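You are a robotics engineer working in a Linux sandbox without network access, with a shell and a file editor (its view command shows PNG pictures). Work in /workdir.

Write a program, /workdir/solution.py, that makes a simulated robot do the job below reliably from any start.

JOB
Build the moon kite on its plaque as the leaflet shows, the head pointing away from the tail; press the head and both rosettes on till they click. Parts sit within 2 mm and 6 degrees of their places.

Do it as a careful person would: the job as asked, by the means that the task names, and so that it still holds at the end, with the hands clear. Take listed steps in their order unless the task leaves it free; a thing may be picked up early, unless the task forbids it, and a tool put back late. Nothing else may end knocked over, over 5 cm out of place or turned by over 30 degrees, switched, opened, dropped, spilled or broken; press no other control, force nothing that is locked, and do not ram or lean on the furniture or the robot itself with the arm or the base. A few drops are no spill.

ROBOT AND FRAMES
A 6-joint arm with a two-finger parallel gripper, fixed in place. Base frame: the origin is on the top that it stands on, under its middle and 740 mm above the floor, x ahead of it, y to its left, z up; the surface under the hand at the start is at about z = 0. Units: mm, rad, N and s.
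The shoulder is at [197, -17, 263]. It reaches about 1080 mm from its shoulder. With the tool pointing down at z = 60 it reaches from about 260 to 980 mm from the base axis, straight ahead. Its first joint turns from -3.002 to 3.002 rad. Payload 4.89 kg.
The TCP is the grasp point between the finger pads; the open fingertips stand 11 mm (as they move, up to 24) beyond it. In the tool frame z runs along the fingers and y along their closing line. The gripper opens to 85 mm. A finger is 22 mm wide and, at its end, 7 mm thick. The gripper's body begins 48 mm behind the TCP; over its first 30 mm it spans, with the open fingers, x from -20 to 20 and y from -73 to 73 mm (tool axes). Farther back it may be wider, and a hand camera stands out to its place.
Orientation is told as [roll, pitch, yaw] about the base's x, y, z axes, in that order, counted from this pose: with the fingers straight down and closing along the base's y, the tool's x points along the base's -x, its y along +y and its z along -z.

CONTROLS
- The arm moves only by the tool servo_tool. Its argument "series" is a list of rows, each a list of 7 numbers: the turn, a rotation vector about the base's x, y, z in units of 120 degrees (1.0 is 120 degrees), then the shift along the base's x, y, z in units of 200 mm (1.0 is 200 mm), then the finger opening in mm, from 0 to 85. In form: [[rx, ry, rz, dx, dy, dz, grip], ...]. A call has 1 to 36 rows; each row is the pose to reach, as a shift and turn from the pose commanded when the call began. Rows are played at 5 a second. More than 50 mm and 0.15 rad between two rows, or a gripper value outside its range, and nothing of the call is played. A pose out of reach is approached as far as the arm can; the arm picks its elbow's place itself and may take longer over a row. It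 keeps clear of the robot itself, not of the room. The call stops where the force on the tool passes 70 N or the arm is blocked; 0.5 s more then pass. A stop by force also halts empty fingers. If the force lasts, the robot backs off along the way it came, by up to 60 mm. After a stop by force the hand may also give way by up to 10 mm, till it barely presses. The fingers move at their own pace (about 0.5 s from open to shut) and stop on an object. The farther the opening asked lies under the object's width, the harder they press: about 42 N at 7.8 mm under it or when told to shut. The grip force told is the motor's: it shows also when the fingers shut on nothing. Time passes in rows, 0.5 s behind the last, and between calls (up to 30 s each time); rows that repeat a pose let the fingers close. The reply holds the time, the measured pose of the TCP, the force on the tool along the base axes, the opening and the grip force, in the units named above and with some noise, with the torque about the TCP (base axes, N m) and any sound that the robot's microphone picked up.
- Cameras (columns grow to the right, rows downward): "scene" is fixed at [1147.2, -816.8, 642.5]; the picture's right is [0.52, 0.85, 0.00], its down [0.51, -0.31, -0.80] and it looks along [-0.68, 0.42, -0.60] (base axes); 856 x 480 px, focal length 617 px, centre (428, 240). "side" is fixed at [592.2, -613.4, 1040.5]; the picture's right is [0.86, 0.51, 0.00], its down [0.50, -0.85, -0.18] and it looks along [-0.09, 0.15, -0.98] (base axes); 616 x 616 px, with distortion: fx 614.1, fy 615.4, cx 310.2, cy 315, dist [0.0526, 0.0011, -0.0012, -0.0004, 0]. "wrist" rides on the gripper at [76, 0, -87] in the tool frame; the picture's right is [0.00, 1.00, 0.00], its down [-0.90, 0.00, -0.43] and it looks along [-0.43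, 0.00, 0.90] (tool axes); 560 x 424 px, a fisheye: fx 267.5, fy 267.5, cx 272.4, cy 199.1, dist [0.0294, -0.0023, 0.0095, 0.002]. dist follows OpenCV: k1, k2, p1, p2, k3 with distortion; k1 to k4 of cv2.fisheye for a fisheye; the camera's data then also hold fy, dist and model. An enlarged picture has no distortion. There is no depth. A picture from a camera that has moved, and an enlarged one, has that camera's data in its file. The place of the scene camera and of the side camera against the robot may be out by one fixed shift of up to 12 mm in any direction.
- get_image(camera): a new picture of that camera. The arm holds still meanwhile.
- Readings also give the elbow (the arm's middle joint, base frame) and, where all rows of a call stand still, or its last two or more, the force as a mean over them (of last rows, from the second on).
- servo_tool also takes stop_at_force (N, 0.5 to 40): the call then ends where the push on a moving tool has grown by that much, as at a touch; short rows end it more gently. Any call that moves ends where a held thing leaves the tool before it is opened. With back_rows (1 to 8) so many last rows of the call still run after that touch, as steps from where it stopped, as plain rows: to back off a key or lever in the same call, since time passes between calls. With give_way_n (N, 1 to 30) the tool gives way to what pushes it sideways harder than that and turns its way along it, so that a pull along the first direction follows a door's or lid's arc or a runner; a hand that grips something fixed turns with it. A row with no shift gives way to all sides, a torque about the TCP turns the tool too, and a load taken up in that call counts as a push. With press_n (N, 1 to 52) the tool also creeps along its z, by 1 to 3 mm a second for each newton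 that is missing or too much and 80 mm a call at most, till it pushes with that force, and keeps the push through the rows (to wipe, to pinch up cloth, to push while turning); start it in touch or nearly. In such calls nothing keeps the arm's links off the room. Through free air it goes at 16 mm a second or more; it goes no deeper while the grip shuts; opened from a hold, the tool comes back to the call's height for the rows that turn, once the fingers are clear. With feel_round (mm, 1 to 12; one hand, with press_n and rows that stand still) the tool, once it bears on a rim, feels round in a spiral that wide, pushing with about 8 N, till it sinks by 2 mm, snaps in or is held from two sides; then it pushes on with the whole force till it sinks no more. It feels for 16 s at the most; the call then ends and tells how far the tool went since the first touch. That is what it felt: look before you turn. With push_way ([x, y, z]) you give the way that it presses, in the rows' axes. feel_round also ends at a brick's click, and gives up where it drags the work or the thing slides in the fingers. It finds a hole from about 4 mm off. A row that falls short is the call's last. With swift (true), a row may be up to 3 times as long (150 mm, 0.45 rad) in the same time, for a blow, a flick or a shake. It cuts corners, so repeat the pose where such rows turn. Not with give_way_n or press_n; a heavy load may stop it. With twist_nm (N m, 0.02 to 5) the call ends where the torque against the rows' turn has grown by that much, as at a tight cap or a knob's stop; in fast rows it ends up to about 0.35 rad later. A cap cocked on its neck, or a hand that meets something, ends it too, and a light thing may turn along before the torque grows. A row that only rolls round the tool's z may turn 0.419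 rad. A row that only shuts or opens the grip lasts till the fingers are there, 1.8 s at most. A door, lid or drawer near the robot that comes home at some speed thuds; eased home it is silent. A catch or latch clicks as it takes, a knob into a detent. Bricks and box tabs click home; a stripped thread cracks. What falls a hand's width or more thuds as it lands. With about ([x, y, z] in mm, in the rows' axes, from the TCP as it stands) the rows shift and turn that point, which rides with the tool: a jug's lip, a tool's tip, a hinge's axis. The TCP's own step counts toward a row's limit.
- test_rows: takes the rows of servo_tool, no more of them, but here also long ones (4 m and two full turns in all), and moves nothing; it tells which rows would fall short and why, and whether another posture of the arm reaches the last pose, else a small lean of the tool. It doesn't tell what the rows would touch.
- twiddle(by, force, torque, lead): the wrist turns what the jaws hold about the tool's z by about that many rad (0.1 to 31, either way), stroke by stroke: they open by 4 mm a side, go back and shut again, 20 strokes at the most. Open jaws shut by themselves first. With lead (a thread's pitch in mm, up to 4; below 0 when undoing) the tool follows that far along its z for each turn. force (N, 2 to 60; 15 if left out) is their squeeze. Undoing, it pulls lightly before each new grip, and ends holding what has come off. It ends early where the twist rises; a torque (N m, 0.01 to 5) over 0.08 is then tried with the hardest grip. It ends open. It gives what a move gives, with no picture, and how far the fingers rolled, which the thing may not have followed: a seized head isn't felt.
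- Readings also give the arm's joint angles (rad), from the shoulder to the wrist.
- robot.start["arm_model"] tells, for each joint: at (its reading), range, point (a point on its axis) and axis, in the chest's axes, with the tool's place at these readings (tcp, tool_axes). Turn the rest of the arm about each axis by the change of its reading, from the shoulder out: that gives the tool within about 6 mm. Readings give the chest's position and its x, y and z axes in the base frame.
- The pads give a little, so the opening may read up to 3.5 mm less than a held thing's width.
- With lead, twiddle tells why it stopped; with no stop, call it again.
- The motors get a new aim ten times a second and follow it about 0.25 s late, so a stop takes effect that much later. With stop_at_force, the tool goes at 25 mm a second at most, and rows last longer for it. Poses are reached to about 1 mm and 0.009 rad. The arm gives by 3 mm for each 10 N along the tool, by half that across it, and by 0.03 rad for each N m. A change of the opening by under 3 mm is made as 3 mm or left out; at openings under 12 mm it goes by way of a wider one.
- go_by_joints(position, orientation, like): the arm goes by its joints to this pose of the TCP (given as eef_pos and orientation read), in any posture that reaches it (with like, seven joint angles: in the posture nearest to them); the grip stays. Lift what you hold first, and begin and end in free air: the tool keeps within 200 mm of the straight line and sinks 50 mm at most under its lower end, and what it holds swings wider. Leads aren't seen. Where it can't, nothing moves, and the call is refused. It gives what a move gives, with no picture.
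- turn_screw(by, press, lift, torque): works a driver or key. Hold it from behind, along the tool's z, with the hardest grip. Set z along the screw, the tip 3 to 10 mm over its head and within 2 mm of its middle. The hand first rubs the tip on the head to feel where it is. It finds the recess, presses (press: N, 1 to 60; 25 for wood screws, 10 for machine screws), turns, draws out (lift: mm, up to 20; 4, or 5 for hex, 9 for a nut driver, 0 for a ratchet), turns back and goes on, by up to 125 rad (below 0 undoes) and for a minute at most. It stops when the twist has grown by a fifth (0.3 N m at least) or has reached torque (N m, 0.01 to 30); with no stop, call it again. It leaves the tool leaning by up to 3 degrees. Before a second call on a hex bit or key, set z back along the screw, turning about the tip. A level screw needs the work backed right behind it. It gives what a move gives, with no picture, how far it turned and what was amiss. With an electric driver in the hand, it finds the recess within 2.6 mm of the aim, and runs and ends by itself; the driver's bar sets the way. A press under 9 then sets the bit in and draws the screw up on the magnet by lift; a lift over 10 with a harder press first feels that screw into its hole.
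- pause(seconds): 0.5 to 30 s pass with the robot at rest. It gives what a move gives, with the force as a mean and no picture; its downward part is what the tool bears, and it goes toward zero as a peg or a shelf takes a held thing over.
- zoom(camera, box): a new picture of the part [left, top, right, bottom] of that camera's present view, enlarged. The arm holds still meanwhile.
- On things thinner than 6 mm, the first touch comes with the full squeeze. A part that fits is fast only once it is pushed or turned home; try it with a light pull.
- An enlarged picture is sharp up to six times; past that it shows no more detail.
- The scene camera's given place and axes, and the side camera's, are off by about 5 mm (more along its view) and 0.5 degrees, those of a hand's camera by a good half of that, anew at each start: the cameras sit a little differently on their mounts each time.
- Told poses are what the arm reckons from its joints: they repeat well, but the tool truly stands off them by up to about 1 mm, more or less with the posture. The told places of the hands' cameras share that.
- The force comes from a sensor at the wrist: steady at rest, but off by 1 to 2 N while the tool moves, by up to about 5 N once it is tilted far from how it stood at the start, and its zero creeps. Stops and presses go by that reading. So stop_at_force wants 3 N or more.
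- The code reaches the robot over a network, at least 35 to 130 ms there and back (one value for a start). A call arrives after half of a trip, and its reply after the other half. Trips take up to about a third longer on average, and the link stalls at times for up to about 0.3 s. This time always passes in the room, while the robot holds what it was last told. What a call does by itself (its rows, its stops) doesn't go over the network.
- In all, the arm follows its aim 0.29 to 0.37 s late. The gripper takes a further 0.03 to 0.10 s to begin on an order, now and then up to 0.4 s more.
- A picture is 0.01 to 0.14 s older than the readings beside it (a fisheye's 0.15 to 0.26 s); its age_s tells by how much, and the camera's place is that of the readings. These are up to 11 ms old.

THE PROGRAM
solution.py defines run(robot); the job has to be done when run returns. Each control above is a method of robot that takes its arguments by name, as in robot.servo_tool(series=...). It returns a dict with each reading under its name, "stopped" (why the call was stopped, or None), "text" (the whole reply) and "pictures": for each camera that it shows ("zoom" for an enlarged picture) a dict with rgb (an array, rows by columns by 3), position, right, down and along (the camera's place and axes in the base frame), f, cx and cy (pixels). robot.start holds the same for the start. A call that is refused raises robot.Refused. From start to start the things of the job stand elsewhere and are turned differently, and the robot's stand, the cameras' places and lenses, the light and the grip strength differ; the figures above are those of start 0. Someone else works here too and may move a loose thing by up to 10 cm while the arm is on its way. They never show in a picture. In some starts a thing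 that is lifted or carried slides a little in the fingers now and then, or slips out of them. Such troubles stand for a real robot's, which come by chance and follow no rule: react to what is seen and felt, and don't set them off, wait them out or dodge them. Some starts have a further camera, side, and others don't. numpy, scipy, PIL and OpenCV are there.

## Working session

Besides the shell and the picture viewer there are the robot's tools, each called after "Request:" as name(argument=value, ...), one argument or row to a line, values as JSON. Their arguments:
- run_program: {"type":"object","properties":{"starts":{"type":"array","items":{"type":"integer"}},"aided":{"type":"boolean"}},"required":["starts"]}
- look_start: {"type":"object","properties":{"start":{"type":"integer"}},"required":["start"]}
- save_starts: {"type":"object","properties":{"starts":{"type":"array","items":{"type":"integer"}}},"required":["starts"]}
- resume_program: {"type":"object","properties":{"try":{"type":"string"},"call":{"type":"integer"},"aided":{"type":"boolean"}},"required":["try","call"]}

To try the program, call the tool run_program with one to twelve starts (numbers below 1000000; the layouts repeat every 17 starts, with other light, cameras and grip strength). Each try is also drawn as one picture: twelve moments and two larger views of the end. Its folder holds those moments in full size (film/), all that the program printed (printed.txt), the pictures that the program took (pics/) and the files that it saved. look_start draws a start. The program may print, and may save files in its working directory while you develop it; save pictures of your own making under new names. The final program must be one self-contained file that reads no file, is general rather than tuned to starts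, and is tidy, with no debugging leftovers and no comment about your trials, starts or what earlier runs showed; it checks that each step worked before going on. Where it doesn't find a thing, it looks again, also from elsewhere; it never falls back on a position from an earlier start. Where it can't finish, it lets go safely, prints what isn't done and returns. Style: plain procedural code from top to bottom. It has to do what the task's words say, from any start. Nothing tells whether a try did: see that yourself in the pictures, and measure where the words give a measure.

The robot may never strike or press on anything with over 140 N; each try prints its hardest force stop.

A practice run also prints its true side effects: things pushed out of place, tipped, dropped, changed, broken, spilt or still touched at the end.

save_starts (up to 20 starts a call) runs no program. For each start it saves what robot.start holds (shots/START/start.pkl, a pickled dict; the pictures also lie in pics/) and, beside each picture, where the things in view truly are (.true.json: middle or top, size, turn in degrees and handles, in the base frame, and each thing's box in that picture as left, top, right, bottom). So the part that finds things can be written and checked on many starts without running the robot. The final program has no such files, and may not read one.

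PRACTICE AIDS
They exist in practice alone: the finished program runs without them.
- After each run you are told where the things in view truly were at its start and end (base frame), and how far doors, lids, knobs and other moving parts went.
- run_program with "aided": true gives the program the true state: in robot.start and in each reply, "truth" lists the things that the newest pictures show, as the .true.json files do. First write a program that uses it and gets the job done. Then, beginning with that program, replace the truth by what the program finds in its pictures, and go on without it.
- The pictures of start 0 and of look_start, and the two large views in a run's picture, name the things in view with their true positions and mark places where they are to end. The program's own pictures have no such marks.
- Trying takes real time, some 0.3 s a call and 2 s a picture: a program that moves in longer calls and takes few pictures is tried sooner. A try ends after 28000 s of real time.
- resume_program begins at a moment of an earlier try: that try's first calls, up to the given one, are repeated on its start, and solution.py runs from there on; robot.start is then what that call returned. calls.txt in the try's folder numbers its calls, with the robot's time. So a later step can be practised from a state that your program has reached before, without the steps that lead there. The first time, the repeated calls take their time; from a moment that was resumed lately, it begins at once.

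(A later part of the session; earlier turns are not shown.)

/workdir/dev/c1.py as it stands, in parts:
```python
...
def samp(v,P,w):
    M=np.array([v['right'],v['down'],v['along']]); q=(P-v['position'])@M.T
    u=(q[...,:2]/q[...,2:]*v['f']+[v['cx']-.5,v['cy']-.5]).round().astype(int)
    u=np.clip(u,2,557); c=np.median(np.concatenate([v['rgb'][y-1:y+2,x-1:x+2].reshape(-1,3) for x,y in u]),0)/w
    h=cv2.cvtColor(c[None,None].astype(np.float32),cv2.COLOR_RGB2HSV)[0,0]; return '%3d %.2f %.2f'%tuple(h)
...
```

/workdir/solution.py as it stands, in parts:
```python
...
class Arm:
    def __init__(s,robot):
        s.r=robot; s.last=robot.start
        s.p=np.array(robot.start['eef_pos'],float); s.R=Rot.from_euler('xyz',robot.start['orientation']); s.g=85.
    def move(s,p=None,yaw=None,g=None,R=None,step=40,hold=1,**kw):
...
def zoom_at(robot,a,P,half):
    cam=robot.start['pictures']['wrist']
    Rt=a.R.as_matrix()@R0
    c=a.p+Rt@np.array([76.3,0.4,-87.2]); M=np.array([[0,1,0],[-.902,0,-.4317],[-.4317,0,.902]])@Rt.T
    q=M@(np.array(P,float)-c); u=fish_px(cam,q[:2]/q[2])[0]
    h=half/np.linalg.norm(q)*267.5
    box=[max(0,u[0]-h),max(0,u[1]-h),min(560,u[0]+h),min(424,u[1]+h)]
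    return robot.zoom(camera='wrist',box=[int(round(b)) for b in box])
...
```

```bash
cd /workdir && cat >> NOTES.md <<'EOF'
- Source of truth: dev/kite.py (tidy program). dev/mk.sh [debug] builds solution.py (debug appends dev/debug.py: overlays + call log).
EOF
cat > dev/kite.py <<'EOF'
"""Builds the moon kite on its plaque in the leaflet's order.

Things are found by their paint, then measured by fitting their known edges to
enlarged pictures of the hand camera. Each part is lined up over its pegs from
pictures that show both, let down under a force stop, and checked afterwards.

Lengths are in mm, angles in rad, poses are 4 x 4 matrices in the base frame.
The hand's frame lies at the TCP, with z up the fingers and y along their closing line.
A part's frame lies on its top face, over the tall peg that it goes on (the waist
piece's midway between its holes). The plaque's lies on the table, y toward the head.
"""
import cv2
import numpy as np
from scipy.ndimage import gaussian_filter1d, map_coordinates
from scipy.spatial.transform import Rotation

# ---------------------------------------------------------------- constants

# Hue from, to (degrees); saturation from, to; brightness from, to (the table's is 1).
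PAINTS = {
    "red": (342, 370, 0.52, 1.0, 0.3, 9.0),
    "blue": (205, 250, 0.35, 1.0, 0.25, 9.0),
    "green": (110, 170, 0.3, 1.0, 0.2, 9.0),
    "yellow": (37, 62, 0.48, 1.0, 0.5, 9.0),
    "orange": (10, 32, 0.6, 1.0, 0.55, 9.0),
    "pink": (305, 343, 0.26, 0.65, 0.35, 9.0),
    "cane": (25, 45, 0.26, 0.6, 0.55, 9.0),
    "walnut": (345, 387, 0.1, 0.65, 0.15, 0.75),
    "grey": (0, 360, 0.0, 0.14, 0.45, 9.0),
}

# The leaflet's steps: the part, and the place of its frame on the plaque.
STEPS = [
    ("tail", (0, -80, 36)),
    ("wing", (0, 18, 36)),
    ("waist", (0, -31, 42)),
    ("rosette", (0, -80, 56)),
    ("rosette", (0, 18, 56)),
    ("bow", (0, 84, 36)),
    ("head", (0, 84, 50)),
]

BORDER = 2.25                 # width of the yellow border printed on the parts
CARRY_Z = 62.0                # underside of a carried part: clears the pegs and the rosettes
SURVEY_Z = 335.0              # the hand passes over the leaflet at this height
LEAFLET_LEAN = np.radians(62)
LEAFLET_SIZE = (420.0, 300.0)
LEAFLET_PICTURES = [(-150, 220), (-50, 220), (50, 220), (150, 220), (-150, 133), (-50, 133), (-102, 50), (101, 50)]

FIRST_AXIS = np.array([60.0, 0.0, 263.0])      # the first joint's axis, at shoulder height
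UPPER_ARM, FOREARM, WRIST_OFFSET, WRIST_LINK, HAND_LENGTH = 425.0, 392.0, 134.0, 100.0, 242.0
UP = np.array([0.0, 0.0, 1.0])

# Spreads (mm, rad) that a fit may stray from its guess: x, y, z, then turns about them.
ON_TABLE = np.array([20, 20, 0.3, 0.002, 0.002, 0.2])
ANY_WAY = np.array([10, 10, 5, 0.1, 0.1, 0.2])


class Trouble(Exception):
    """The job cannot go on."""


# ---------------------------------------------------------------- poses

def pose(position=(0, 0, 0), yaw=0.0, pitch=0.0, roll=0.0):
    matrix = np.eye(4)
    matrix[:3, :3] = Rotation.from_euler("xyz", [roll, pitch, yaw]).as_matrix()
    matrix[:3, 3] = position
    return matrix


def twist(six):
    """The pose for a shift and a rotation vector."""
    matrix = pose(six[:3])
    matrix[:3, :3] = Rotation.from_rotvec(six[3:]).as_matrix()
    return matrix


def untwist(matrix):
    return np.r_[matrix[:3, 3], Rotation.from_matrix(matrix[:3, :3]).as_rotvec()]


def between(first, second):
    """The second pose as seen from the first."""
    return np.linalg.solve(first, second)


def carry(matrix, points):
    return np.asarray(points, float) @ matrix[:3, :3].T + matrix[:3, 3]


def raised(matrix, by):
    return pose((0, 0, by)) @ matrix


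def yaw_of(matrix):
    return np.arctan2(matrix[1, 0], matrix[0, 0])


def wrap(angle):
    return (angle + np.pi) % (2 * np.pi) - np.pi


def unit(vectors):
    return vectors / (np.linalg.norm(vectors, axis=-1, keepdims=True) + 1e-12)


# ---------------------------------------------------------------- shapes of the things

def arc(x, y, radius, start, end):
    angles = np.radians(np.linspace(start, end, 48))
    return np.c_[x + radius * np.cos(angles), y + radius * np.sin(angles)]


def box(left, right, low, high):
    return np.array([(left, low), (right, low), (right, high), (left, high)], float)


def lens(y1, radius1, y2, radius2):
    """The outline, anticlockwise, between two arcs centred on the y axis; a negative radius bulges down."""
    y = (radius1 ** 2 - radius2 ** 2 + y2 ** 2 - y1 ** 2) / (2 * (y2 - y1))
    x = np.linspace(-1, 1, 80) * np.sqrt(radius1 ** 2 - (y - y1) ** 2)
    lower = np.c_[x, y1 + np.sign(radius1) * np.sqrt(radius1 ** 2 - x ** 2)]
    upper = np.c_[x, y2 + np.sign(radius2) * np.sqrt(radius2 ** 2 - x ** 2)]
    return np.vstack([lower, upper[-2:0:-1]])


def edge(outline, z, inside, outside=None, spacing=2.0, side=0, bevel=0.0):
    """Points along an anticlockwise outline, with the paints on both sides (None: any other).

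    A point with side -1 counts where the wall under it faces away from the camera,
    one with side 1 where it faces the camera."""
    closed = np.vstack([outline, outline[:1]])
    length = np.r_[0, np.cumsum(np.linalg.norm(np.diff(closed, axis=0), axis=1))]
    count = int(length[-1] / spacing)
    at = (np.arange(count) + 0.5) * length[-1] / count
    before, points, after = (np.c_[np.interp(at + d, length, closed[:, 0]), np.interp(at + d, length, closed[:, 1]),
                                   np.full(count, float(z))] for d in (-0.3, 0.0, 0.3))
    return {"points": points, "normals": np.cross(unit(after - before), UP),
            "inside": inside, "outside": outside, "side": side, "bevel": bevel}


def holes(paint, centres):
    return [edge(arc(x, y, 3.37, 360, 7.5), 0, paint, spacing=1.0) for x, y in centres]


def bordered(paint, outline, field, centres, spacing=2.0):
    """Pattern and edges of a part that has a painted field inside a yellow border."""
    return {"outline": outline, "pattern": [(paint, 0, [field])],
            "edges": [edge(field, 0, paint, "yellow", spacing), edge(outline, 0, "yellow", None, spacing, side=-1)]
            + holes(paint, centres)}


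def waist_outline(inset):
    end = arc(48.95, 0, 11 - inset, -79.7, 79.7)
    half = np.vstack([end, [(0, 20.05 - inset / 0.984)]])
    return np.vstack([half, -half])


def make_things():
    """Each thing's pattern (to find it), edges (to measure it) and grips (x, y, turn of the hand, width)."""
    bars = [box(-5, 5, -110, 110), box(-58, 58, -73, -63), box(-70, 70, 18, 28), box(-44, 44, 75, 85)]
    board = box(-119.85, 119.85, -124.85, 124.85)
    bow = np.vstack([arc(0, -142, 149.8, 60.6, 119.4), arc(-70, -18, 7.8, 122, 297),
                     arc(0, -142, 134.1, 119.4, 60.6), arc(70, -18, 7.8, -117, 58)])
    head = np.vstack([arc(0, 0, 13.9, 156.4, 383.6), arc(0, 28.7, 2.6, 23.6, 156.4)])
    head_field = np.vstack([arc(0, 0, 11.7, 156.4, 383.6), [(0, 29.1)]])
    disc, dome = arc(0, 0, 12, 0, 352.5), arc(0, 0, 5.1, 0, 352.5)
    things = {
        "plaque": {"outline": board, "pattern": [("walnut", 20, [board]), ("cane", 30, bars)],
                   "edges": [edge(board, 20, "walnut", "grey", 4.0, side=-1, bevel=2.9)]
                   + [edge(bar - 0.08 * np.sign(bar - bar.mean(0)), 30, "cane", "walnut", side=-1, bevel=1.0)
                      for bar in bars]},
        "tail": bordered("blue", lens(67.7, -91.75, 135, -111.8), lens(68.2, -89.5, 134.7, -114.1),
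                         [(0, 0), (-48, 12), (48, 12)]),
        "wing": bordered("red", lens(313.7, -335.8, -134, 167.95), lens(319.7, -339.4, -134.8, 166.4),
                         [(0, 0), (-60, 5), (60, 5)]),
        "waist": bordered("green", waist_outline(0), waist_outline(BORDER), [(-49, 0), (49, 0)], 1.5),
        "bow": {"outline": bow, "pattern": [("yellow", 0, [bow])],
                "edges": [edge(bow, 0, "yellow", spacing=1.5)] + holes("yellow", [(0, 0), (-34, -4.2), (34, -4.2)])},
        "head": bordered("orange", head, head_field, [], 0.8),
        "rosette": {"outline": disc, "pattern": [("pink", 0, [disc]), ("yellow", 0, [dome])],
                    "edges": [edge(disc, 0, "pink", None, 0.8, side=-1, bevel=1.0),
                              edge(disc, -14, "pink", None, 0.8, side=1), edge(dome, 0, "yellow", "pink", 0.6)]},
    }
    flank, slant = np.radians(23.6), np.radians(10.3)
    grips = {
        "tail": [(0, -0.4, 0, 47.6)],
        "wing": [(0, 6, 0, 56)],
        "waist": [(0, 0, slant, 39.4), (0, 0, -slant, 39.4)],
        "bow": [(0, -0.2, 0, 16.3)],
        "head": [(0, 0, np.pi / 2 + turn, 28) for turn in (0, flank / 2, -flank / 2, flank, -flank)] + [(0, 8.7, 0, 45.2)],
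        "rosette": [(0, 0, turn, 24) for turn in np.radians(np.arange(0, 180, 15))],
    }
    for name, some in grips.items():
        things[name]["grips"] = [(x, y, turn + half, width) for x, y, turn, width in some for half in (0, np.pi)]
        things[name]["height"] = 14.0 if name in ("head", "rosette") else 6.0
    return things


THINGS = make_things()


# ---------------------------------------------------------------- pictures

def table_colour(rgb):
    pixels = rgb[::4, ::4].reshape(-1, 3).astype(float)
    level = pixels.mean(1)
    pale = (np.ptp(pixels, axis=1) < 0.35 * pixels.max(1)) & (level > 0.6 * np.percentile(level, 90))
    return np.median(pixels[pale] if pale.any() else pixels, axis=0)


def camera_pose(picture):
    matrix = pose(picture["position"])
    axes = np.c_[picture["right"], picture["down"], picture["along"]]
    matrix[:3, :3] = Rotation.from_matrix(axes).as_matrix()
    return matrix


def make_view(job, picture, camera):
    """A picture with balanced colours and its camera's corrected pose."""
    if camera not in job["white"]:
        job["white"][camera] = table_colour(picture["rgb"])
    view = dict(picture, told=camera_pose(picture))
    view["rgb"] = (picture["rgb"] / job["white"][camera]).astype(np.float32)
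    view["pose"] = view["told"] @ job["mount_error"] if camera == "wrist" else view["told"]
    return view


def take(job, camera):
    return make_view(job, job["robot"].get_image(camera=camera)["pictures"][camera], camera)


def enlarge(job, points):
    """An enlarged picture of the hand camera that frames these points."""
    whole = dict(job["robot"].start["pictures"]["wrist"], pose=job["hand"] @ job["mount"] @ job["mount_error"])
    pixels = project(whole, points)
    centre, limit = np.array([whole["cx"], whole["cy"]]), whole["f"] * np.array([0.66, 0.62])
    low = np.clip(pixels.min(0), centre - limit, centre + limit - 60)
    high = np.clip(pixels.max(0), low + 60, centre + limit)
    reply = job["robot"].zoom(camera="wrist", box=[int(value) for value in (*low, *high)])
    view = make_view(job, reply["pictures"]["zoom"], "wrist")
    view["hand"] = view["told"] @ np.linalg.inv(job["mount"])
    return view


def look_at(job, name, where, margin):
    outline = THINGS[name]["outline"]
    grown = outline + margin * unit(outline - outline.mean(0))
    return enlarge(job, carry(where, np.c_[grown, np.zeros(len(grown))]))


def project(view, points):
    """Pixel column and row of points; far outside the picture for those behind the camera."""
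    local = (points - view["pose"][:3, 3]) @ view["pose"][:3, :3]
    xy = local[..., :2] / np.maximum(local[..., 2:], 1e-3)
    if view.get("dist") is not None:
        k, r = view["dist"], np.linalg.norm(xy, axis=-1, keepdims=True) + 1e-9
        if view.get("model") == "fisheye":
            t = np.arctan(r)
            xy = xy / r * t * (1 + k[0] * t ** 2 + k[1] * t ** 4 + k[2] * t ** 6 + k[3] * t ** 8)
        else:
            r = np.minimum(r, 1.5)
            xy = xy * (1 + k[0] * r ** 2 + k[1] * r ** 4)
    return np.clip(xy * [view["f"], view.get("fy", view["f"])] + [view["cx"] - 0.5, view["cy"] - 0.5], -9999, 9999)


def colours_at(view, pixels):
    """Colours at a table of pixel places; black outside the picture."""
    return cv2.remap(view["rgb"], pixels.astype(np.float32), None, cv2.INTER_LINEAR)


def painted(colours, paint):
    hue, saturation, value = cv2.split(cv2.cvtColor(colours, cv2.COLOR_RGB2HSV))
    h0, h1, s0, s1, v0, v1 = PAINTS[paint]
    return ((hue - h0) % 360 <= h1 - h0) & (saturation >= s0) & (saturation <= s1) & (value >= v0) & (value <= v1)


def plan_grid(centre, half, z, step):
    """Points of a level square about centre; rows run along y, columns along x."""
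    ticks = np.arange(-int(half / step), int(half / step) + 1) * step
    x, y = np.meshgrid(centre[0] + ticks, centre[1] + ticks)
    return np.stack([x, y, np.full_like(x, z)], -1)


def filled(polygons, size, step):
    """A mask, like plan_grid's about the origin, of polygons given in mm."""
    mask = np.zeros((size, size), np.uint8)
    for polygon in polygons:
        cv2.fillPoly(mask, [np.round((polygon / step + size // 2) * 16).astype(np.int32)], 1, shift=4)
    return mask


# ---------------------------------------------------------------- finding things

def match(view, name, centre, z, half, yaws=None):
    """The best match of a thing's pattern within half of centre, lying level at z: score and pose."""
    thing = THINGS[name]
    radius = np.linalg.norm(thing["outline"], axis=1).max()
    step = float(np.clip(radius / 40, 0.7, 3.0))
    size = 2 * int(radius / step + 5) + 1
    grids = [plan_grid(centre, half + size // 2 * step, z + height, step) for _, height, _ in thing["pattern"]]
    masks = [painted(colours_at(view, project(view, grid)), paint).astype(np.float32)
             for grid, (paint, _, _) in zip(grids, thing["pattern"])]
    if yaws is None:
        yaws = [0.0] if name == "rosette" else np.radians(np.arange(0, 360, 4))
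    best = (-1.0, None)
    for yaw in yaws:
        turn, score = pose(yaw=yaw)[:2, :2].T, 0
        for mask, (_, _, polygons) in zip(masks, thing["pattern"]):
            inner = filled([polygon @ turn for polygon in polygons], size, step)
            ring = cv2.dilate(inner, np.ones((9, 9), np.uint8)) - inner
            kernel = (inner / inner.sum() - 0.7 * ring / ring.sum()).astype(np.float32)
            score = score + cv2.matchTemplate(mask, kernel, cv2.TM_CCORR) / len(masks)
        _, top, _, (column, row) = cv2.minMaxLoc(score)
        if top > best[0]:
            x, y, _ = grids[0][row + size // 2, column + size // 2]
            best = (top, pose((x, y, z), yaw))
    return best


def spot(view, name, z, centre, half):
    """All matches of a thing in the view, within half of centre: scores and poses."""
    paint, height, polygons = THINGS[name]["pattern"][0]
    area, step = cv2.contourArea(polygons[0].astype(np.float32)), 2.5
    grid = plan_grid(centre, half, z + height, step)
    mask = painted(colours_at(view, project(view, grid)), paint).astype(np.uint8)
    mask = cv2.morphologyEx(mask, cv2.MORPH_CLOSE, np.ones((5, 5), np.uint8))
    _, _, stats, middles = cv2.connectedComponentsWithStats(mask)
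    found = []
    for blob, (column, row) in zip(stats[1:], middles[1:]):
        middle = grid[int(row), int(column)]
        if 0.25 * area < blob[4] * step ** 2 < 5 * area and 150 < np.linalg.norm(middle[:2] - FIRST_AXIS[:2]) < 1080:
            found.append(match(view, name, middle, z, max(blob[2:4]) * step / 3 + 8))
    return found


def find_edges(view, name, where, reach):
    """Looks for the thing's edges within reach (mm) of where they should be.

    Gives the model points whose edge was found, the normal of the plane through the
    camera and the edge as seen, and the number of points looked for."""
    eye = carry(np.linalg.inv(where), view["pose"][:3, 3])
    size = np.array(view["rgb"].shape[1::-1])
    points, planes, sought = [np.zeros((0, 3))], [np.zeros((0, 3))], 0
    for line in THINGS[name]["edges"]:
        normal, tangent = line["normals"], np.cross(UP, line["normals"])
        core = line["points"] - line["bevel"] * (normal + UP)
        across = unit(np.cross(tangent, eye - core))
        point = core + line["bevel"] * across
        pixel = project(view, carry(where, point))
        keep = (line["side"] * (((eye - point) * normal).sum(1)) >= 0) & ((pixel > 5) & (pixel < size - 6)).all(1)
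        if not keep.any():
            continue
        point, across, tangent = point[keep], across[keep], tangent[keep]
        sought += len(point)
        step = 0.5 * np.linalg.norm(eye - point, axis=1).mean() / view["f"]
        offsets = np.arange(-int(reach / step) - 10, int(reach / step) + 11) * step
        rays = point[:, None] + across[:, None] * offsets[None, :, None]
        colours = colours_at(view, project(view, carry(where, rays)))
        slope = np.linalg.norm(gaussian_filter1d(colours, 1.8, axis=1, order=1), axis=2)
        smooth = gaussian_filter1d(colours, 1.0, axis=1)
        inside = painted(smooth, line["inside"])
        outside = painted(smooth, line["outside"]) if line["outside"] else ~inside
        if line["side"]:
            outside &= smooth.max(2) > (0.15 if line["outside"] else 0.3)
        gap = int(np.clip(1.0 / step, 2, 5))
        fits = np.roll(inside, gap, axis=1) & np.roll(outside, -gap, axis=1) & (np.abs(offsets) <= reach + step)
        peak = (slope >= np.roll(slope, 1, axis=1)) & (slope >= np.roll(slope, -1, axis=1)) & (slope > 0.015)
        merit = slope * (fits & peak) * (1 - 0.3 * np.abs(offsets) / (reach + step))
        rows = np.flatnonzero(merit.max(1) > 0)
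        at = merit[rows].argmax(1)
        left, top, right = (slope[rows, at + d] for d in (-1, 0, 1))
        offset = offsets[at] + step * 0.5 * (left - right) / (left - 2 * top + right - 1e-9)
        seen = point[rows] + across[rows] * offset[:, None]
        points.append(point[rows])
        planes.append(unit(np.cross(tangent[rows], eye - seen)) @ where[:3, :3].T)
    return np.vstack(points), np.vstack(planes), sought


def solve(jacobian, misses, strayed, spread, scale):
    """The step that best cancels the misses (mm), with little weight on outliers."""
    step = np.zeros(len(spread))
    for _ in range(8):
        weights = 1 / (1 + ((misses + jacobian @ step) / scale) ** 2) / 0.3 ** 2
        normal = jacobian.T @ (jacobian * weights[:, None]) + np.diag(spread ** -2.0)
        step = -np.linalg.solve(normal, jacobian.T @ (weights * misses) + strayed / spread ** 2)
    return step


def fit(view, name, guess, spread, reach=4.0):
    """Fits a thing's edges to the view: its pose, and the share of its edges that were seen there."""
    where, eye = guess, view["pose"][:3, 3]
    if name == "rosette":
        spread = spread * [1, 1, 1, 1, 1, 0.001]
    for within in (reach, reach, reach / 2, reach / 4 + 0.3, 0.8, 0.6):
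        points, planes, sought = find_edges(view, name, where, within)
        misses = ((carry(where, points) - eye) * planes).sum(1)
        local = planes @ where[:3, :3]
        step = solve(np.c_[local, np.cross(points, local)], misses, untwist(between(guess, where)), spread, within / 4)
        where = where @ twist(step)
    close = 0.2 + 0.4 * np.linalg.norm(eye - where[:3, 3]) / view["f"]
    count = (np.abs(((carry(where, points) - eye) * planes).sum(1)) < close).sum()
    return where, count / max(sought, 100)


def calibrate(job, views):
    """Fits the error of the hand camera's mount and the plaque's pose to views from several sides."""
    spread = np.r_[[3.0] * 3, [0.007] * 3, 20, 20, 0.2]
    for within in (9, 7, 5, 3, 2, 1.2, 0.8, 0.8):
        rows, misses = [], []
        for view in views:
            view["pose"] = view["told"] @ job["mount_error"]
            points, planes, _ = find_edges(view, "plaque", job["plaque"], within)
            rays = carry(job["plaque"], points) - view["pose"][:3, 3]
            in_camera, in_plaque = planes @ view["pose"][:3, :3], planes @ job["plaque"][:3, :3]
            rows.append(np.c_[-in_camera, -np.cross(rays @ view["pose"][:3, :3], in_camera),
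                              in_plaque[:, :2], np.cross(points, in_plaque)[:, 2]])
            misses.append((rays * planes).sum(1))
        strayed = np.r_[untwist(job["mount_error"]), 0, 0, 0]
        step = solve(np.vstack(rows), np.concatenate(misses), strayed, spread, within / 4)
        job["mount_error"] = job["mount_error"] @ twist(step[:6])
        job["plaque"] = job["plaque"] @ pose((step[6], step[7], 0), step[8])
    return all((np.abs(miss) < 0.5).sum() > 120 for miss in misses)


def leaflet_points(x, y, yaw, across, up):
    """Points of the leaning sheet whose foot has its middle at x, y."""
    back = up * np.cos(LEAFLET_LEAN)
    return np.stack(np.broadcast_arrays(x + across * np.cos(yaw) - back * np.sin(yaw),
                                        y + across * np.sin(yaw) + back * np.cos(yaw), up * np.sin(LEAFLET_LEAN)), -1)


def find_leaflet(views, plaque):
    """The pose of the leaflet's sheet (x across, y up along it), found by its pictures; or None."""
    middles = np.array(LEAFLET_PICTURES, float)
    inner = [(-24, -16), (24, -20), (-22, 20), (26, 14)]
    outer = [(-46, 0), (46, 0), (-10, -40), (10, -42)]
    marks = np.vstack([middles + offset for offset in inner + outer])
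    signs = np.repeat([1.0] * len(inner) + [-1.0] * len(outer), len(middles))
    inks = []
    for view in views:
        ink = (np.ptp(view["rgb"], axis=2) > 0.15 * view["rgb"].max(2)) & (view["rgb"].max(2) > 0.2)
        inks.append(ink.astype(np.float32))

    def best_of(places, blur):
        points = leaflet_points(*places.T[:, :, None], *marks.T)
        score = 0
        for view, ink in zip(views, inks):
            pixels = project(view, points)
            score = score + map_coordinates(cv2.GaussianBlur(ink, (0, 0), blur), [pixels[..., 1], pixels[..., 0]], order=1)
        score = score @ signs / (len(views) * len(marks) / 2)
        return score.max(), places[score.argmax()]

    coarse = []
    for yaw in np.radians(np.arange(0, 360, 5)):
        across, away = (grid.ravel() for grid in np.meshgrid(np.arange(-200, 201, 16), np.arange(125, 330, 14)))
        feet = carry(pose(plaque[:3, 3], yaw), np.c_[across, away, 0 * away])
        coarse.append(best_of(np.c_[feet[:, :2], np.full(len(feet), yaw)], 3.0))
    score, place = max(coarse, key=lambda item: item[0])
    lattice = np.stack(np.meshgrid(*[np.arange(-4, 5)] * 3), -1).reshape(-1, 3)
    for steps in ((4, 4, 0.02), (1.5, 1.5, 0.006)):
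        score, place = best_of(place + lattice * steps, 2.5)
    return pose((place[0], place[1], 0), place[2], roll=LEAFLET_LEAN) if score > 0.12 else None


# ---------------------------------------------------------------- the arm

def fingertip(opening):
    """How far the fingertips stand beyond the TCP."""
    return float(np.interp(opening, [0, 16, 28, 40, 55, 70, 85], [24.0, 24.4, 23.9, 22.6, 20.2, 16.4, 11.2]))


def heading(hand):
    """The first joint's angle for this pose of the hand."""
    x, y, _ = carry(hand, HAND_LENGTH * UP) - FIRST_AXIS
    return np.arctan2(y, x) - np.arcsin(min(WRIST_OFFSET / np.hypot(x, y), 1.0))


def arm_balls(hand):
    """Centres and radii of balls that fill the arm at this pose; None if it is out of easy reach."""
    turn = heading(hand)
    ahead, left = np.array([np.cos(turn), np.sin(turn), 0]), np.array([-np.sin(turn), np.cos(turn), 0])
    wrist = carry(hand, HAND_LENGTH * UP)
    knuckle = wrist - WRIST_LINK * unit(np.cross(left, hand[:3, 2]))
    out, up = (knuckle - FIRST_AXIS) @ ahead, knuckle[2] - FIRST_AXIS[2]
    span = np.hypot(out, up)
    if not 170 < span < UPPER_ARM + FOREARM - 25 or abs(wrap(turn - yaw_of(hand))) > 2.9:
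        return None
    rise = np.arctan2(up, out) + np.arccos((UPPER_ARM ** 2 + span ** 2 - FOREARM ** 2) / (2 * UPPER_ARM * span))
    elbow = FIRST_AXIS + UPPER_ARM * (np.cos(rise) * ahead + np.sin(rise) * UP)
    around = np.radians(np.arange(0, 360, 20))[:, None]
    links = [(FIRST_AXIS + 190 * left + 54 * (np.cos(around) * ahead + np.sin(around) * UP), 15),
             (np.linspace(FIRST_AXIS, elbow, 18) + 138 * left, 56),
             (FIRST_AXIS + np.outer([100, 120, 140], left), 70),
             (np.linspace(elbow, knuckle - WRIST_OFFSET * left, 12), 50),
             (np.linspace(knuckle - (WRIST_OFFSET + 20) * left, knuckle, 6), 50),
             (np.linspace(knuckle + 0.2 * (knuckle - wrist), wrist, 6), 50),
             (np.linspace(carry(hand, 90 * UP), carry(hand, (HAND_LENGTH + 20) * UP), 7), 48),
             (carry(hand, [(0, 0, 0), (0, 30, 10), (0, -30, 10), (0, 50, 55), (0, -50, 55)]), 28),
             (carry(hand, [(-78, 0, 100)]), 32)]
    return np.vstack([centres for centres, _ in links]), np.concatenate([[r] * len(c) for c, r in links])


def clearance(job, hand):
    """The gap between the arm and the leaflet at this pose; very negative if it is out of reach."""
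    balls = arm_balls(hand)
    if balls is None:
        return -1000.0
    if job["leaflet"] is None:
        return 1000.0
    local = carry(np.linalg.inv(job["leaflet"]), balls[0])
    nearest = np.clip(local, [-LEAFLET_SIZE[0] / 2, 0, 0], [LEAFLET_SIZE[0] / 2, LEAFLET_SIZE[1], 0])
    return float((np.linalg.norm(local - nearest, axis=1) - balls[1]).min())


def path(start, goal, shares):
    """Poses along the straight way, turning the way round that the last joint allows."""
    ends = []
    for hand in (start, goal):
        roll, pitch, yaw = Rotation.from_matrix(hand[:3, :3]).as_euler("xyz")
        ends.append(np.r_[hand[:3, 3], heading(hand) + wrap(yaw - heading(hand)), pitch, roll])
    way = [ends[0] + share * (ends[1] - ends[0]) for share in shares]
    return [pose(values[:3], *values[3:]) for values in way], ends[1] - ends[0]


def measured(reply):
    roll, pitch, yaw = reply["orientation"]
    return pose(reply["eef_pos"], yaw, pitch, roll)


def play(job, poses, **options):
    """Plays poses as one call and keeps track of the commanded pose."""
    origin, rows = job["hand"], []
    for hand in poses:
        turn = Rotation.from_matrix(hand[:3, :3] @ origin[:3, :3].T).as_rotvec()
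        rows.append([float(value) for value in (*turn / np.radians(120), *(hand - origin)[:3, 3] / 200, job["opening"])])
    reply = job["reply"] = job["robot"].servo_tool(series=rows, **options)
    short = np.linalg.norm(reply["eef_pos"] - poses[-1][:3, 3]) > 4
    job["hand"] = measured(reply) if reply["stopped"] or short or "press_n" in options else poses[-1]
    return reply


def move(job, goal, stride=45.0, settle=0, **options):
    """Moves straight to goal, easing in and out. False if the arm was stopped on its way."""
    _, change = path(job["hand"], goal, [])
    rows = int(np.ceil(max(np.linalg.norm(change[:3]) / stride, np.linalg.norm(change[3:]) / 0.13, 1)))
    strides = np.r_[0.5, np.ones(rows - 1), 0.5] if rows > 2 else np.ones(rows)
    poses = path(job["hand"], goal, np.cumsum(strides) / strides.sum())[0] + [goal] * settle
    while poses:
        count = 20 if np.linalg.norm(change[3:]) > 2.7 else 36
        if play(job, poses[:count], **options)["stopped"]:
            return False
        poses = poses[count:]
    return True


def set_fingers(job, opening):
    job["opening"] = float(np.clip(opening, 0, 85))
    return play(job, [job["hand"]] * 3)["grip_width"]


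def at_height(hand, z):
    return raised(hand, z - hand[2, 3])


def travel(job, goal, settle=2):
    """Takes the empty hand to goal: straight if that clears the leaflet, or else over it."""
    level = max(job["hand"][2, 3], goal[2, 3], CARRY_Z + 30)
    for z in (level, SURVEY_Z):
        start, end = at_height(job["hand"], max(z, job["hand"][2, 3])), at_height(goal, max(z, goal[2, 3]))
        if min(job["hand"][2, 3], goal[2, 3]) > CARRY_Z + 30 and z == level:
            start, end = job["hand"], goal
        gaps = [clearance(job, hand) for hand in path(start, end, np.linspace(0, 1, 12))[0]]
        if min(gap for gap in gaps + [1000] if gap > -1000) >= min(15, gaps[0] - 1, gaps[-1] - 1):
            break
    stations = [hand for hand, other in ((start, job["hand"]), (end, goal)) if abs(hand[2, 3] - other[2, 3]) > 1]
    return all(move(job, hand) for hand in stations) and move(job, goal, settle=settle)


def over_plaque(job, z, yaw=None):
    """The upright hand over the plaque's middle, turned as little as the joints allow."""
    hand = pose((*job["plaque"][:2, 3], z))
    turn = np.clip(wrap((yaw_of(job["hand"]) if yaw is None else yaw) - heading(hand)), -2.8, 2.8)
    return hand @ pose(yaw=heading(hand) + turn)


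# ---------------------------------------------------------------- looking round

def survey(job, centre):
    """Looks all round from high over centre, and through the fixed cameras."""
    views = []
    for turn in sorted((-1.3, 0.7, 2.5), key=lambda turn: turn * np.sign(wrap(heading(job["hand"]) - yaw_of(job["hand"])))):
        hand = pose((centre[0], centre[1], SURVEY_Z))
        travel(job, hand @ pose(yaw=heading(hand) + turn))
        views.append(take(job, "wrist"))
    job["survey"] = views + [take(job, camera) for camera in job["fixed_cameras"]]


def lookouts():
    """Places from which the hand camera sees all that the arm can reach."""
    return [FIRST_AXIS[:2] + 560 * np.array([np.cos(turn), np.sin(turn)]) for turn in (-0.6, -1.2, 0.0, 0.7)]


def find_plaque(job):
    """Finds the plaque, calibrates the hand camera on it, and finds the leaflet."""
    move(job, at_height(job["hand"], max(SURVEY_Z, job["hand"][2, 3])))
    views = [take(job, camera) for camera in job["fixed_cameras"]]
    for lookout in lookouts() + [None]:
        found = [hit for view in views for hit in spot(view, "plaque", 0, FIRST_AXIS, 1000) if hit[0] > 0.4]
        if found:
            job["plaque"] = max(found, key=lambda hit: hit[0])[1]
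            survey(job, job["plaque"][:2, 3])
            high = look_at(job, "plaque", job["plaque"], 80)
            score, guess = match(high, "plaque", job["plaque"][:2, 3], 0, 130)
            if score > 0.45:
                job["plaque"] = fit(high, "plaque", guess, ON_TABLE, 6)[0]
                job["leaflet"] = find_leaflet(job["survey"][:3], job["plaque"])
                views = [high]
                for turn in (1.0, -1.0):
                    yaw = heading(job["hand"]) + turn * np.sign(wrap(yaw_of(high["hand"]) - heading(job["hand"])))
                    travel(job, over_plaque(job, 150, yaw))
                    views.append(look_at(job, "plaque", job["plaque"], 10))
                if calibrate(job, views):
                    for view in job["survey"][:3]:
                        view["pose"] = view["told"] @ job["mount_error"]
                    job["leaflet"] = find_leaflet(job["survey"][:3], job["plaque"])
                    return
                job["mount_error"] = np.eye(4)
        if lookout is not None:
            survey(job, lookout)
            views = job["survey"]
    raise Trouble("the plaque was not found")


def track_plaque(job, view):
    """Measures the plaque anew in the view, also if it has been moved. False if it is not seen."""
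    where, share = fit(view, "plaque", job["plaque"], ON_TABLE, 3)
    if share < 0.25:
        yaws = yaw_of(job["plaque"]) + np.radians(np.arange(-40, 41, 2))
        guess = match(take(job, "wrist"), "plaque", job["plaque"][:2, 3], 0, 130, yaws)[1]
        where, share = fit(view, "plaque", guess, ON_TABLE, 8)
        if share < 0.25:
            return False
    job["plaque"] = pose((*where[:2, 3], 0), yaw_of(where))
    job["plaque_seen"] = where
    return True


def is_taken(job, view, name, where):
    """Whether a match shows a picture on the leaflet or a part that is already on the kite."""
    eye, point = view["pose"][:3, 3], where[:3, 3]
    if job["leaflet"] is not None:
        near, far = carry(np.linalg.inv(job["leaflet"]), [eye, point])
        across, up, _ = near + (far - near) * near[2] / (near[2] - far[2])
        if near[2] * far[2] < 0 and abs(across) < LEAFLET_SIZE[0] / 2 and 0 < up < LEAFLET_SIZE[1]:
            return True
    for other, seat in job["done"]:
        placed = carry(job["plaque"], seat)
        if other == name and np.linalg.norm(np.cross(placed - eye, unit(point - eye))) < 15:
            return True
    return False


def sightings(job, name):
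    """Where the last survey shows this part, the best match first."""
    z = 24.0 if THINGS[name]["height"] < 10 else 14.0
    found = [(score - 0.2 * (index > 2), where) for index, view in enumerate(job["survey"])
             for score, where in spot(view, name, z, job["plaque"][:2, 3], 650)
             if score > 0.35 and not is_taken(job, view, name, where)]
    places = []
    for _, where in sorted(found, key=lambda hit: -hit[0]):
        if all(np.linalg.norm(where[:2, 3] - other[:2, 3]) > 30 for other in places + job["emptied"].get(name, [])):
            places.append(where)
    return places


def measure_part(job, view, name, near, half):
    """The pose of a loose part within half of near, in a view from close by; None if it is not there."""
    height = THINGS[name]["height"]
    best = (None, 0.45)
    for z in (near[2, 3], height, height + 18, height + 30, height + 42):
        for score, guess in spot(view, name, z, near[:2, 3], half + np.abs(THINGS[name]["outline"]).max()):
            if score > 0.3 and not is_taken(job, view, name, guess):
                level = ANY_WAY * [1, 1, 1, 0.2, 0.2, 1] if name == "rosette" else ANY_WAY
                where, share = fit(view, name, guess, level, 6 if height < 10 else 3)
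                share -= np.linalg.norm(where[:2, 3] - near[:2, 3]) / 1000
                best = max(best, (where, share), key=lambda item: item[1])
        if best[1] > 0.6:
            break
    return best[0]


# ---------------------------------------------------------------- picking up

def room_for_fingers(view, name, where):
    """A function that gives the distance of points from anything but the part and what it lies on."""
    thing, step, half = THINGS[name], 1.0, 60
    grid = plan_grid(where[:2, 3], half, where[2, 3] - thing["height"] / 2, step)
    pixels = project(view, grid)
    colours = cv2.GaussianBlur(colours_at(view, pixels), (0, 0), 1.0)
    on_board = where[2, 3] > thing["height"] + 12
    clutter = ~painted(colours, "walnut" if on_board else "grey") & (np.ptp(colours, axis=2) > 0.06)
    corners = np.vstack([np.c_[thing["outline"] * 1.15, np.full(len(thing["outline"]), z)] for z in (1, -thing["height"])])
    own = np.zeros(view["rgb"].shape[:2], np.float32)
    cv2.fillConvexPoly(own, cv2.convexHull(project(view, carry(where, corners)).astype(np.int32)), 1.0)
    clutter &= cv2.remap(own, pixels.astype(np.float32), None, cv2.INTER_NEAREST) == 0
    clutter = cv2.morphologyEx(clutter.astype(np.uint8), cv2.MORPH_OPEN, np.ones((3, 3), np.uint8))
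    distance = cv2.distanceTransform(1 - clutter, cv2.DIST_L2, 5) * step

    def room(points):
        cells = (points[:, :2] - where[:2, 3]) / step + half
        return map_coordinates(distance, cells.T[::-1], order=1, mode="nearest")
    return room


def grip_pose(name, where, grip, lean):
    """The hand's pose, in the part's frame, for a grip with this lean about the closing line."""
    x, y, turn, width = grip
    height, corner = THINGS[name]["height"], 10 * abs(np.sin(lean))
    depth = 11.0 if height > 10 else 6.5 + corner
    depth = min(depth, where[2, 3] - 0.8)
    return pose((x, y, 0), turn, lean) @ pose((0, 0, fingertip(width) - (depth - corner) / np.cos(lean)))


def seat_pose(job, name, seat, part, plaque=None):
    """Where the part is to end; a part that fits either way round is turned as little as may be."""
    goal = (job["plaque"] if plaque is None else plaque) @ pose(seat, np.pi / 2 if name == "waist" else 0.0)
    turn = wrap(yaw_of(part) - yaw_of(goal))
    if name == "rosette":
        return goal @ pose(yaw=turn)
    return goal @ pose(yaw=np.pi) if name == "waist" and abs(turn) > np.pi / 2 else goal


def plan_grip(job, name, seat, where, room=None):
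    """The grip and lean that keep the arm in reach and clear of things, here and at the kite."""
    height = THINGS[name]["height"]
    leans = np.radians([0, -8, 8, -15, 15] + ([-22, 22, -30, 30] if height > 10 else []))
    plans = []
    for grip in THINGS[name]["grips"]:
        for lean in leans:
            hold = grip_pose(name, where, grip, lean)
            hand = where @ hold
            cost = 40 * abs(lean) + 2 * abs(wrap(yaw_of(hand) - heading(hand) - 0.3)) + 12 * (name == "head" and grip[3] > 30)
            if room is not None:
                x, y = np.meshgrid(np.linspace(-11, 11, 7), grip[3] / 2 + np.array([1, 6, 11, 15]))
                tips = np.c_[np.tile(x.ravel(), 2), np.r_[y.ravel(), -y.ravel()], np.full(2 * x.size, -fingertip(grip[3]))]
                gaps = room(carry(hand, tips))
                cost += 2 * max(0, 8 - gaps.min()) + 100 * (gaps < 1).mean()
            plans.append((cost, grip, lean, hold))
    best = (np.inf, None)
    for cost, grip, lean, hold in sorted(plans, key=lambda plan: plan[0]):
        if cost >= best[0]:
            break
        hand = where @ hold
        lifted = raised(hand, CARRY_Z + height - where[2, 3])
        middle = pose((*(job["plaque"] - where)[:2, 3], 0)) @ lifted
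        gaps = [clearance(job, each) for each in [hand, raised(hand, 70)] + path(lifted, middle, [0.25, 0.5, 0.75])[0]]
        end = seat_pose(job, name, seat, where) @ hold
        gaps.append(clearance(job, end))
        cost += 2 * max(0, 18 - min(gaps))
        best = min(best, (cost, (grip, lean)), key=lambda item: item[0])
    return best[1] if best[0] < 500 else None


def pick_up(job, name, seat, where):
    """Looks at the part that was seen at where, and lifts it. Gives its pose in the hand, or None."""
    thing = THINGS[name]
    small, room = thing["height"] > 10, None
    for half, above in ((110, 70), (40, 32), (40, 32), (40, 32)):
        plan = plan_grip(job, name, seat, where, room)
        if plan is None:
            return None
        hand = where @ grip_pose(name, where, *plan)
        job["opening"] = 85.0 if half > 100 else plan[0][3] + (10 if small else 14)
        if half > 100 or np.linalg.norm((hand - job["hand"])[:2, 3]) > 25:
            travel(job, raised(hand, max(above, CARRY_Z + 30 - hand[2, 3])))
        if half < 100:
            move(job, raised(hand, above), settle=3)
        view = look_at(job, name, where, 45 if half > 100 else 12)
        seen = measure_part(job, view, name, where, half)
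        if seen is None or (small and half > 100 and np.linalg.norm((seen - where)[:2, 3]) > 20):
            view = take(job, "wrist")
            seen = measure_part(job, view, name, where, 130)
            if seen is None:
                return None
        if name == "rosette":
            seen = pose(seen[:3, 3], yaw_of(where))
        elif name == "waist" and abs(wrap(yaw_of(seen) - yaw_of(where))) > np.pi / 2:
            seen = seen @ pose(yaw=np.pi)
        if seen[2, 2] > np.cos(0.04):
            seen = pose(seen[:3, 3], yaw_of(seen))
        for z in (thing["height"], thing["height"] + 18 + 2 * small):
            if abs(seen[2, 3] - z) < (3 if small else 1.5):
                eye = view["pose"][:3, 3]
                seen[:3, 3] = eye + (seen[:3, 3] - eye) * (z - eye[2]) / (seen[2, 3] - eye[2])
        shift = untwist(between(where, seen))
        where = seen
        if half < 100 and np.linalg.norm(shift[:3]) < 6 and np.linalg.norm(shift[3:]) < 0.15:
            break
        if small:
            room = room_for_fingers(view, name, where)
    else:
        return None
    width = plan[0][3]
    hand = where @ grip_pose(name, where, *plan)
    move(job, raised(hand, 16))
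    if not move(job, hand, stride=4, stop_at_force=5):
        lack = job["hand"][2, 3] - hand[2, 3]
        if lack > 3:
            move(job, raised(job["hand"], 40))
            return None
        move(job, raised(job["hand"], fingertip(width) - fingertip(job["opening"]) + 0.5))
    set_fingers(job, width - 12)
    if abs(job["reply"]["grip_width"] - width + 1.5) > 4:
        set_fingers(job, width + 10)
        move(job, raised(job["hand"], 40))
        return None
    hold = between(measured(job["reply"]), where)
    job["emptied"].setdefault(name, []).append(where)
    job["width"] = job["reply"]["grip_width"]
    move(job, raised(job["hand"], CARRY_Z + thing["height"] - where[2, 3]), stride=15)
    return hold


# ---------------------------------------------------------------- putting on

def holding(job):
    return job["reply"]["grip_width"] > job["opening"] + 2.5


def see_in_hand(job, name, hold):
    """Measures the held part. Gives its pose in the hand and the view; the pose is None if it is not seen."""
    view = look_at(job, name, job["hand"] @ hold, 8)
    spread = np.array([5, 5, 1.0, 0.01, 0.01, 0.2]) if name == "rosette" else np.array([5, 5, 2, 0.03, 0.03, 0.2])
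    where, share = fit(view, name, view["hand"] @ hold, spread, 3)
    if share < 0.3:
        guess = view["hand"] @ hold
        yaws = yaw_of(guess) + np.radians([0] if name == "rosette" else np.arange(-30, 31, 2))
        for sunk in (0, 4):
            where_else, share_else = fit(view, name, match(view, name, guess[:2, 3], guess[2, 3] - sunk, 20, yaws)[1], ANY_WAY, 6)
            if share_else > share:
                where, share = where_else, share_else
    return (between(view["hand"], where) if share > 0.2 else None), view


def line_up(job, name, seat, hold):
    """Brings the held part over its pegs. Gives the hand's pose at which it is seated, and the hold."""
    height = THINGS[name]["height"]
    hover = (49.0 if name in ("bow", "head") else 55.0) + height - seat[2]
    goal = seat_pose(job, name, seat, job["hand"] @ hold) @ np.linalg.inv(hold)
    for _ in range(6):
        if np.linalg.norm((goal - job["hand"])[:2, 3]) > 8 or abs(wrap(yaw_of(goal) - yaw_of(job["hand"]))) > 0.1:
            above = raised(goal, CARRY_Z + height - seat[2])
            move(job, at_height(job["hand"], above[2, 3]), stride=15)
            if holding(job):
                move(job, above, stride=25)
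        if holding(job):
            move(job, raised(goal, hover), stride=10, settle=3)
        if not holding(job):
            return None, None
        plaque_seen = track_plaque(job, look_at(job, "plaque", job["plaque"], 10))
        hold, view = see_in_hand(job, name, hold)
        if hold is None or not plaque_seen:
            return None, hold
        part = view["hand"] @ hold
        shift = seat_pose(job, name, seat, part, job["plaque_seen"]) @ np.linalg.inv(part)
        error = untwist(between(part, shift @ part))
        goal = shift @ view["hand"]
        if np.linalg.norm(error[:2]) < 1.5 and np.linalg.norm(error[3:]) < 0.03:
            return goal, hold
    return None, hold


def clicked(reply):
    return "click" in reply["text"].lower()


def let_go(job):
    set_fingers(job, job["reply"]["grip_width"] + 12)
    move(job, raised(job["hand"], 30), stride=15)


def put_on(job, name, seat, hold):
    """Carries the held part to the kite, lets it down on its pegs and lets go. False if that failed."""
    height = THINGS[name]["height"]
    part = job["hand"] @ hold
    goal = seat_pose(job, name, seat, part)
    if abs(wrap(yaw_of(goal) - yaw_of(part))) > 0.5:
        middle = pose((*(job["plaque"] - part)[:2, 3], 0)) @ job["hand"]
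        turned = pose((*job["plaque"][:2, 3], CARRY_Z + height), yaw_of(goal)) @ np.linalg.inv(hold)
        if move(job, middle, stride=30) and holding(job):
            move(job, turned)
    for attempt in range(5):
        if not holding(job):
            return False
        goal, hold = line_up(job, name, seat, hold)
        if goal is None:
            return False
        start = at_height(goal, job["hand"][2, 3])
        move(job, start, settle=1)
        move(job, raised(goal, -0.5), stride=2.5, stop_at_force=8)
        lack = job["reply"]["eef_pos"][2] - goal[2, 3]
        print(f"{name}: stands {lack:.1f} mm over its seat")
        if lack < (6 if height > 10 else 4):
            if height > 10:
                for force in (15, 25, 35, 50):
                    reply = play(job, [job["hand"]] * 6, press_n=force, push_way=[0, 0, -1])
                    if clicked(reply):
                        break
                move(job, at_height(job["hand"], goal[2, 3]))
            let_go(job)
            return True
        move(job, start, stride=5)
    return False


def inspect(job, name, seat):
    """The part's shift and turn from its seat, seen from above; None if it is not there."""
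    goal = job["plaque"] @ pose(seat)
    hand = over_plaque(job, 0)
    job["opening"] = 85.0
    travel(job, pose(goal[:3, 3] + [0, 0, 75], yaw_of(hand)))
    if not track_plaque(job, look_at(job, "plaque", job["plaque"], 10)):
        return None
    goal = seat_pose(job, name, seat, job["plaque"], job["plaque_seen"])
    where, share = fit(look_at(job, name, goal, 10), name, goal, ANY_WAY, 4)
    return untwist(between(goal, where)) if share > 0.4 else None


def do_step(job, name, seat):
    for attempt in range(4):
        for where in sightings(job, name)[:3]:
            hold = pick_up(job, name, seat, where)
            if hold is not None:
                break
        else:
            survey(job, job["plaque"][:2, 3])
            job["emptied"] = {}
            continue
        if put_on(job, name, seat, hold):
            print(name, "is off by", np.round(inspect(job, name, seat), 3))
            return
        raise Trouble(f"the {name} did not go on")
    raise Trouble(f"the {name} was not found")


def run(robot):
    hand = measured(robot.start)
    job = {"robot": robot, "reply": robot.start, "hand": hand, "opening": 85.0, "white": {},
           "mount": between(hand, camera_pose(robot.start["pictures"]["wrist"])), "mount_error": np.eye(4),
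           "fixed_cameras": [camera for camera in robot.start["pictures"] if camera != "wrist"],
           "plaque": None, "leaflet": None, "survey": [], "done": [], "emptied": {}}
    try:
        find_plaque(job)
        for name, seat in STEPS:
            do_step(job, name, seat)
            job["done"].append((name, seat))
    except Trouble as trouble:
        print("Not done:", trouble)
EOF
cat > dev/debug.py <<'EOF'


# ======== development instrumentation ========
import pickle as _pk, time as _tm, traceback as _tb
np.set_printoptions(suppress=True, precision=2, linewidth=200)
_LOG=open('log.txt','w'); _N=[0,0]
def _log(*a): print(*a,file=_LOG,flush=True)
def _p6(m): 
    r,p,y=Rotation.from_matrix(m[:3,:3]).as_euler('xyz',degrees=True); return '(%.2f %.2f %.2f | %.2f %.2f %.2f)'%(*m[:3,3],r,p,y)
_fit=fit
def fit(view,name,guess,spread,reach=4.0):
    w,s=_fit(view,name,guess,spread,reach); _N[0]+=1
    _log('  fit#%d'%_N[0],name,_p6(w),'share %.2f'%s,'d',untwist(between(guess,w))*[1,1,1,57.3,57.3,57.3],'f%.0f'%view['f'])
    im=np.clip(view['rgb'][...,::-1]*170,0,255).astype(np.uint8).copy()
    for l in THINGS[name]['edges']:
        for p in project(view,carry(w,l['points'])): cv2.circle(im,tuple(int(a*16) for a in p),10,(0,0,255),-1,cv2.LINE_AA,4)
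    for p in project(view,carry(w,find_edges(view,name,w,.4)[0])): cv2.circle(im,tuple(int(a*16) for a in p),14,(0,255,0),-1,cv2.LINE_AA,4)
    cv2.putText(im,'%d %s %.2f'%(_N[0],name,s),(5,20),0,.6,(255,255,0),2)
    cv2.imwrite('fit%03d.jpg'%_N[0],im)
    return w,s
def _trace(n,show=lambda r:r):
    f=globals()[n]
    def g(*a,**k):
        _log('>',n,*[x for x in a if isinstance(x,(str,tuple))]); t=_tm.process_time(); r=f(*a,**k)
        def sh(x): return _p6(x) if isinstance(x,np.ndarray) and x.shape==(4,4) else [sh(y) for y in x] if isinstance(x,(list,tuple)) else '..' if isinstance(x,dict) else round(float(x),2) if isinstance(x,float) else x
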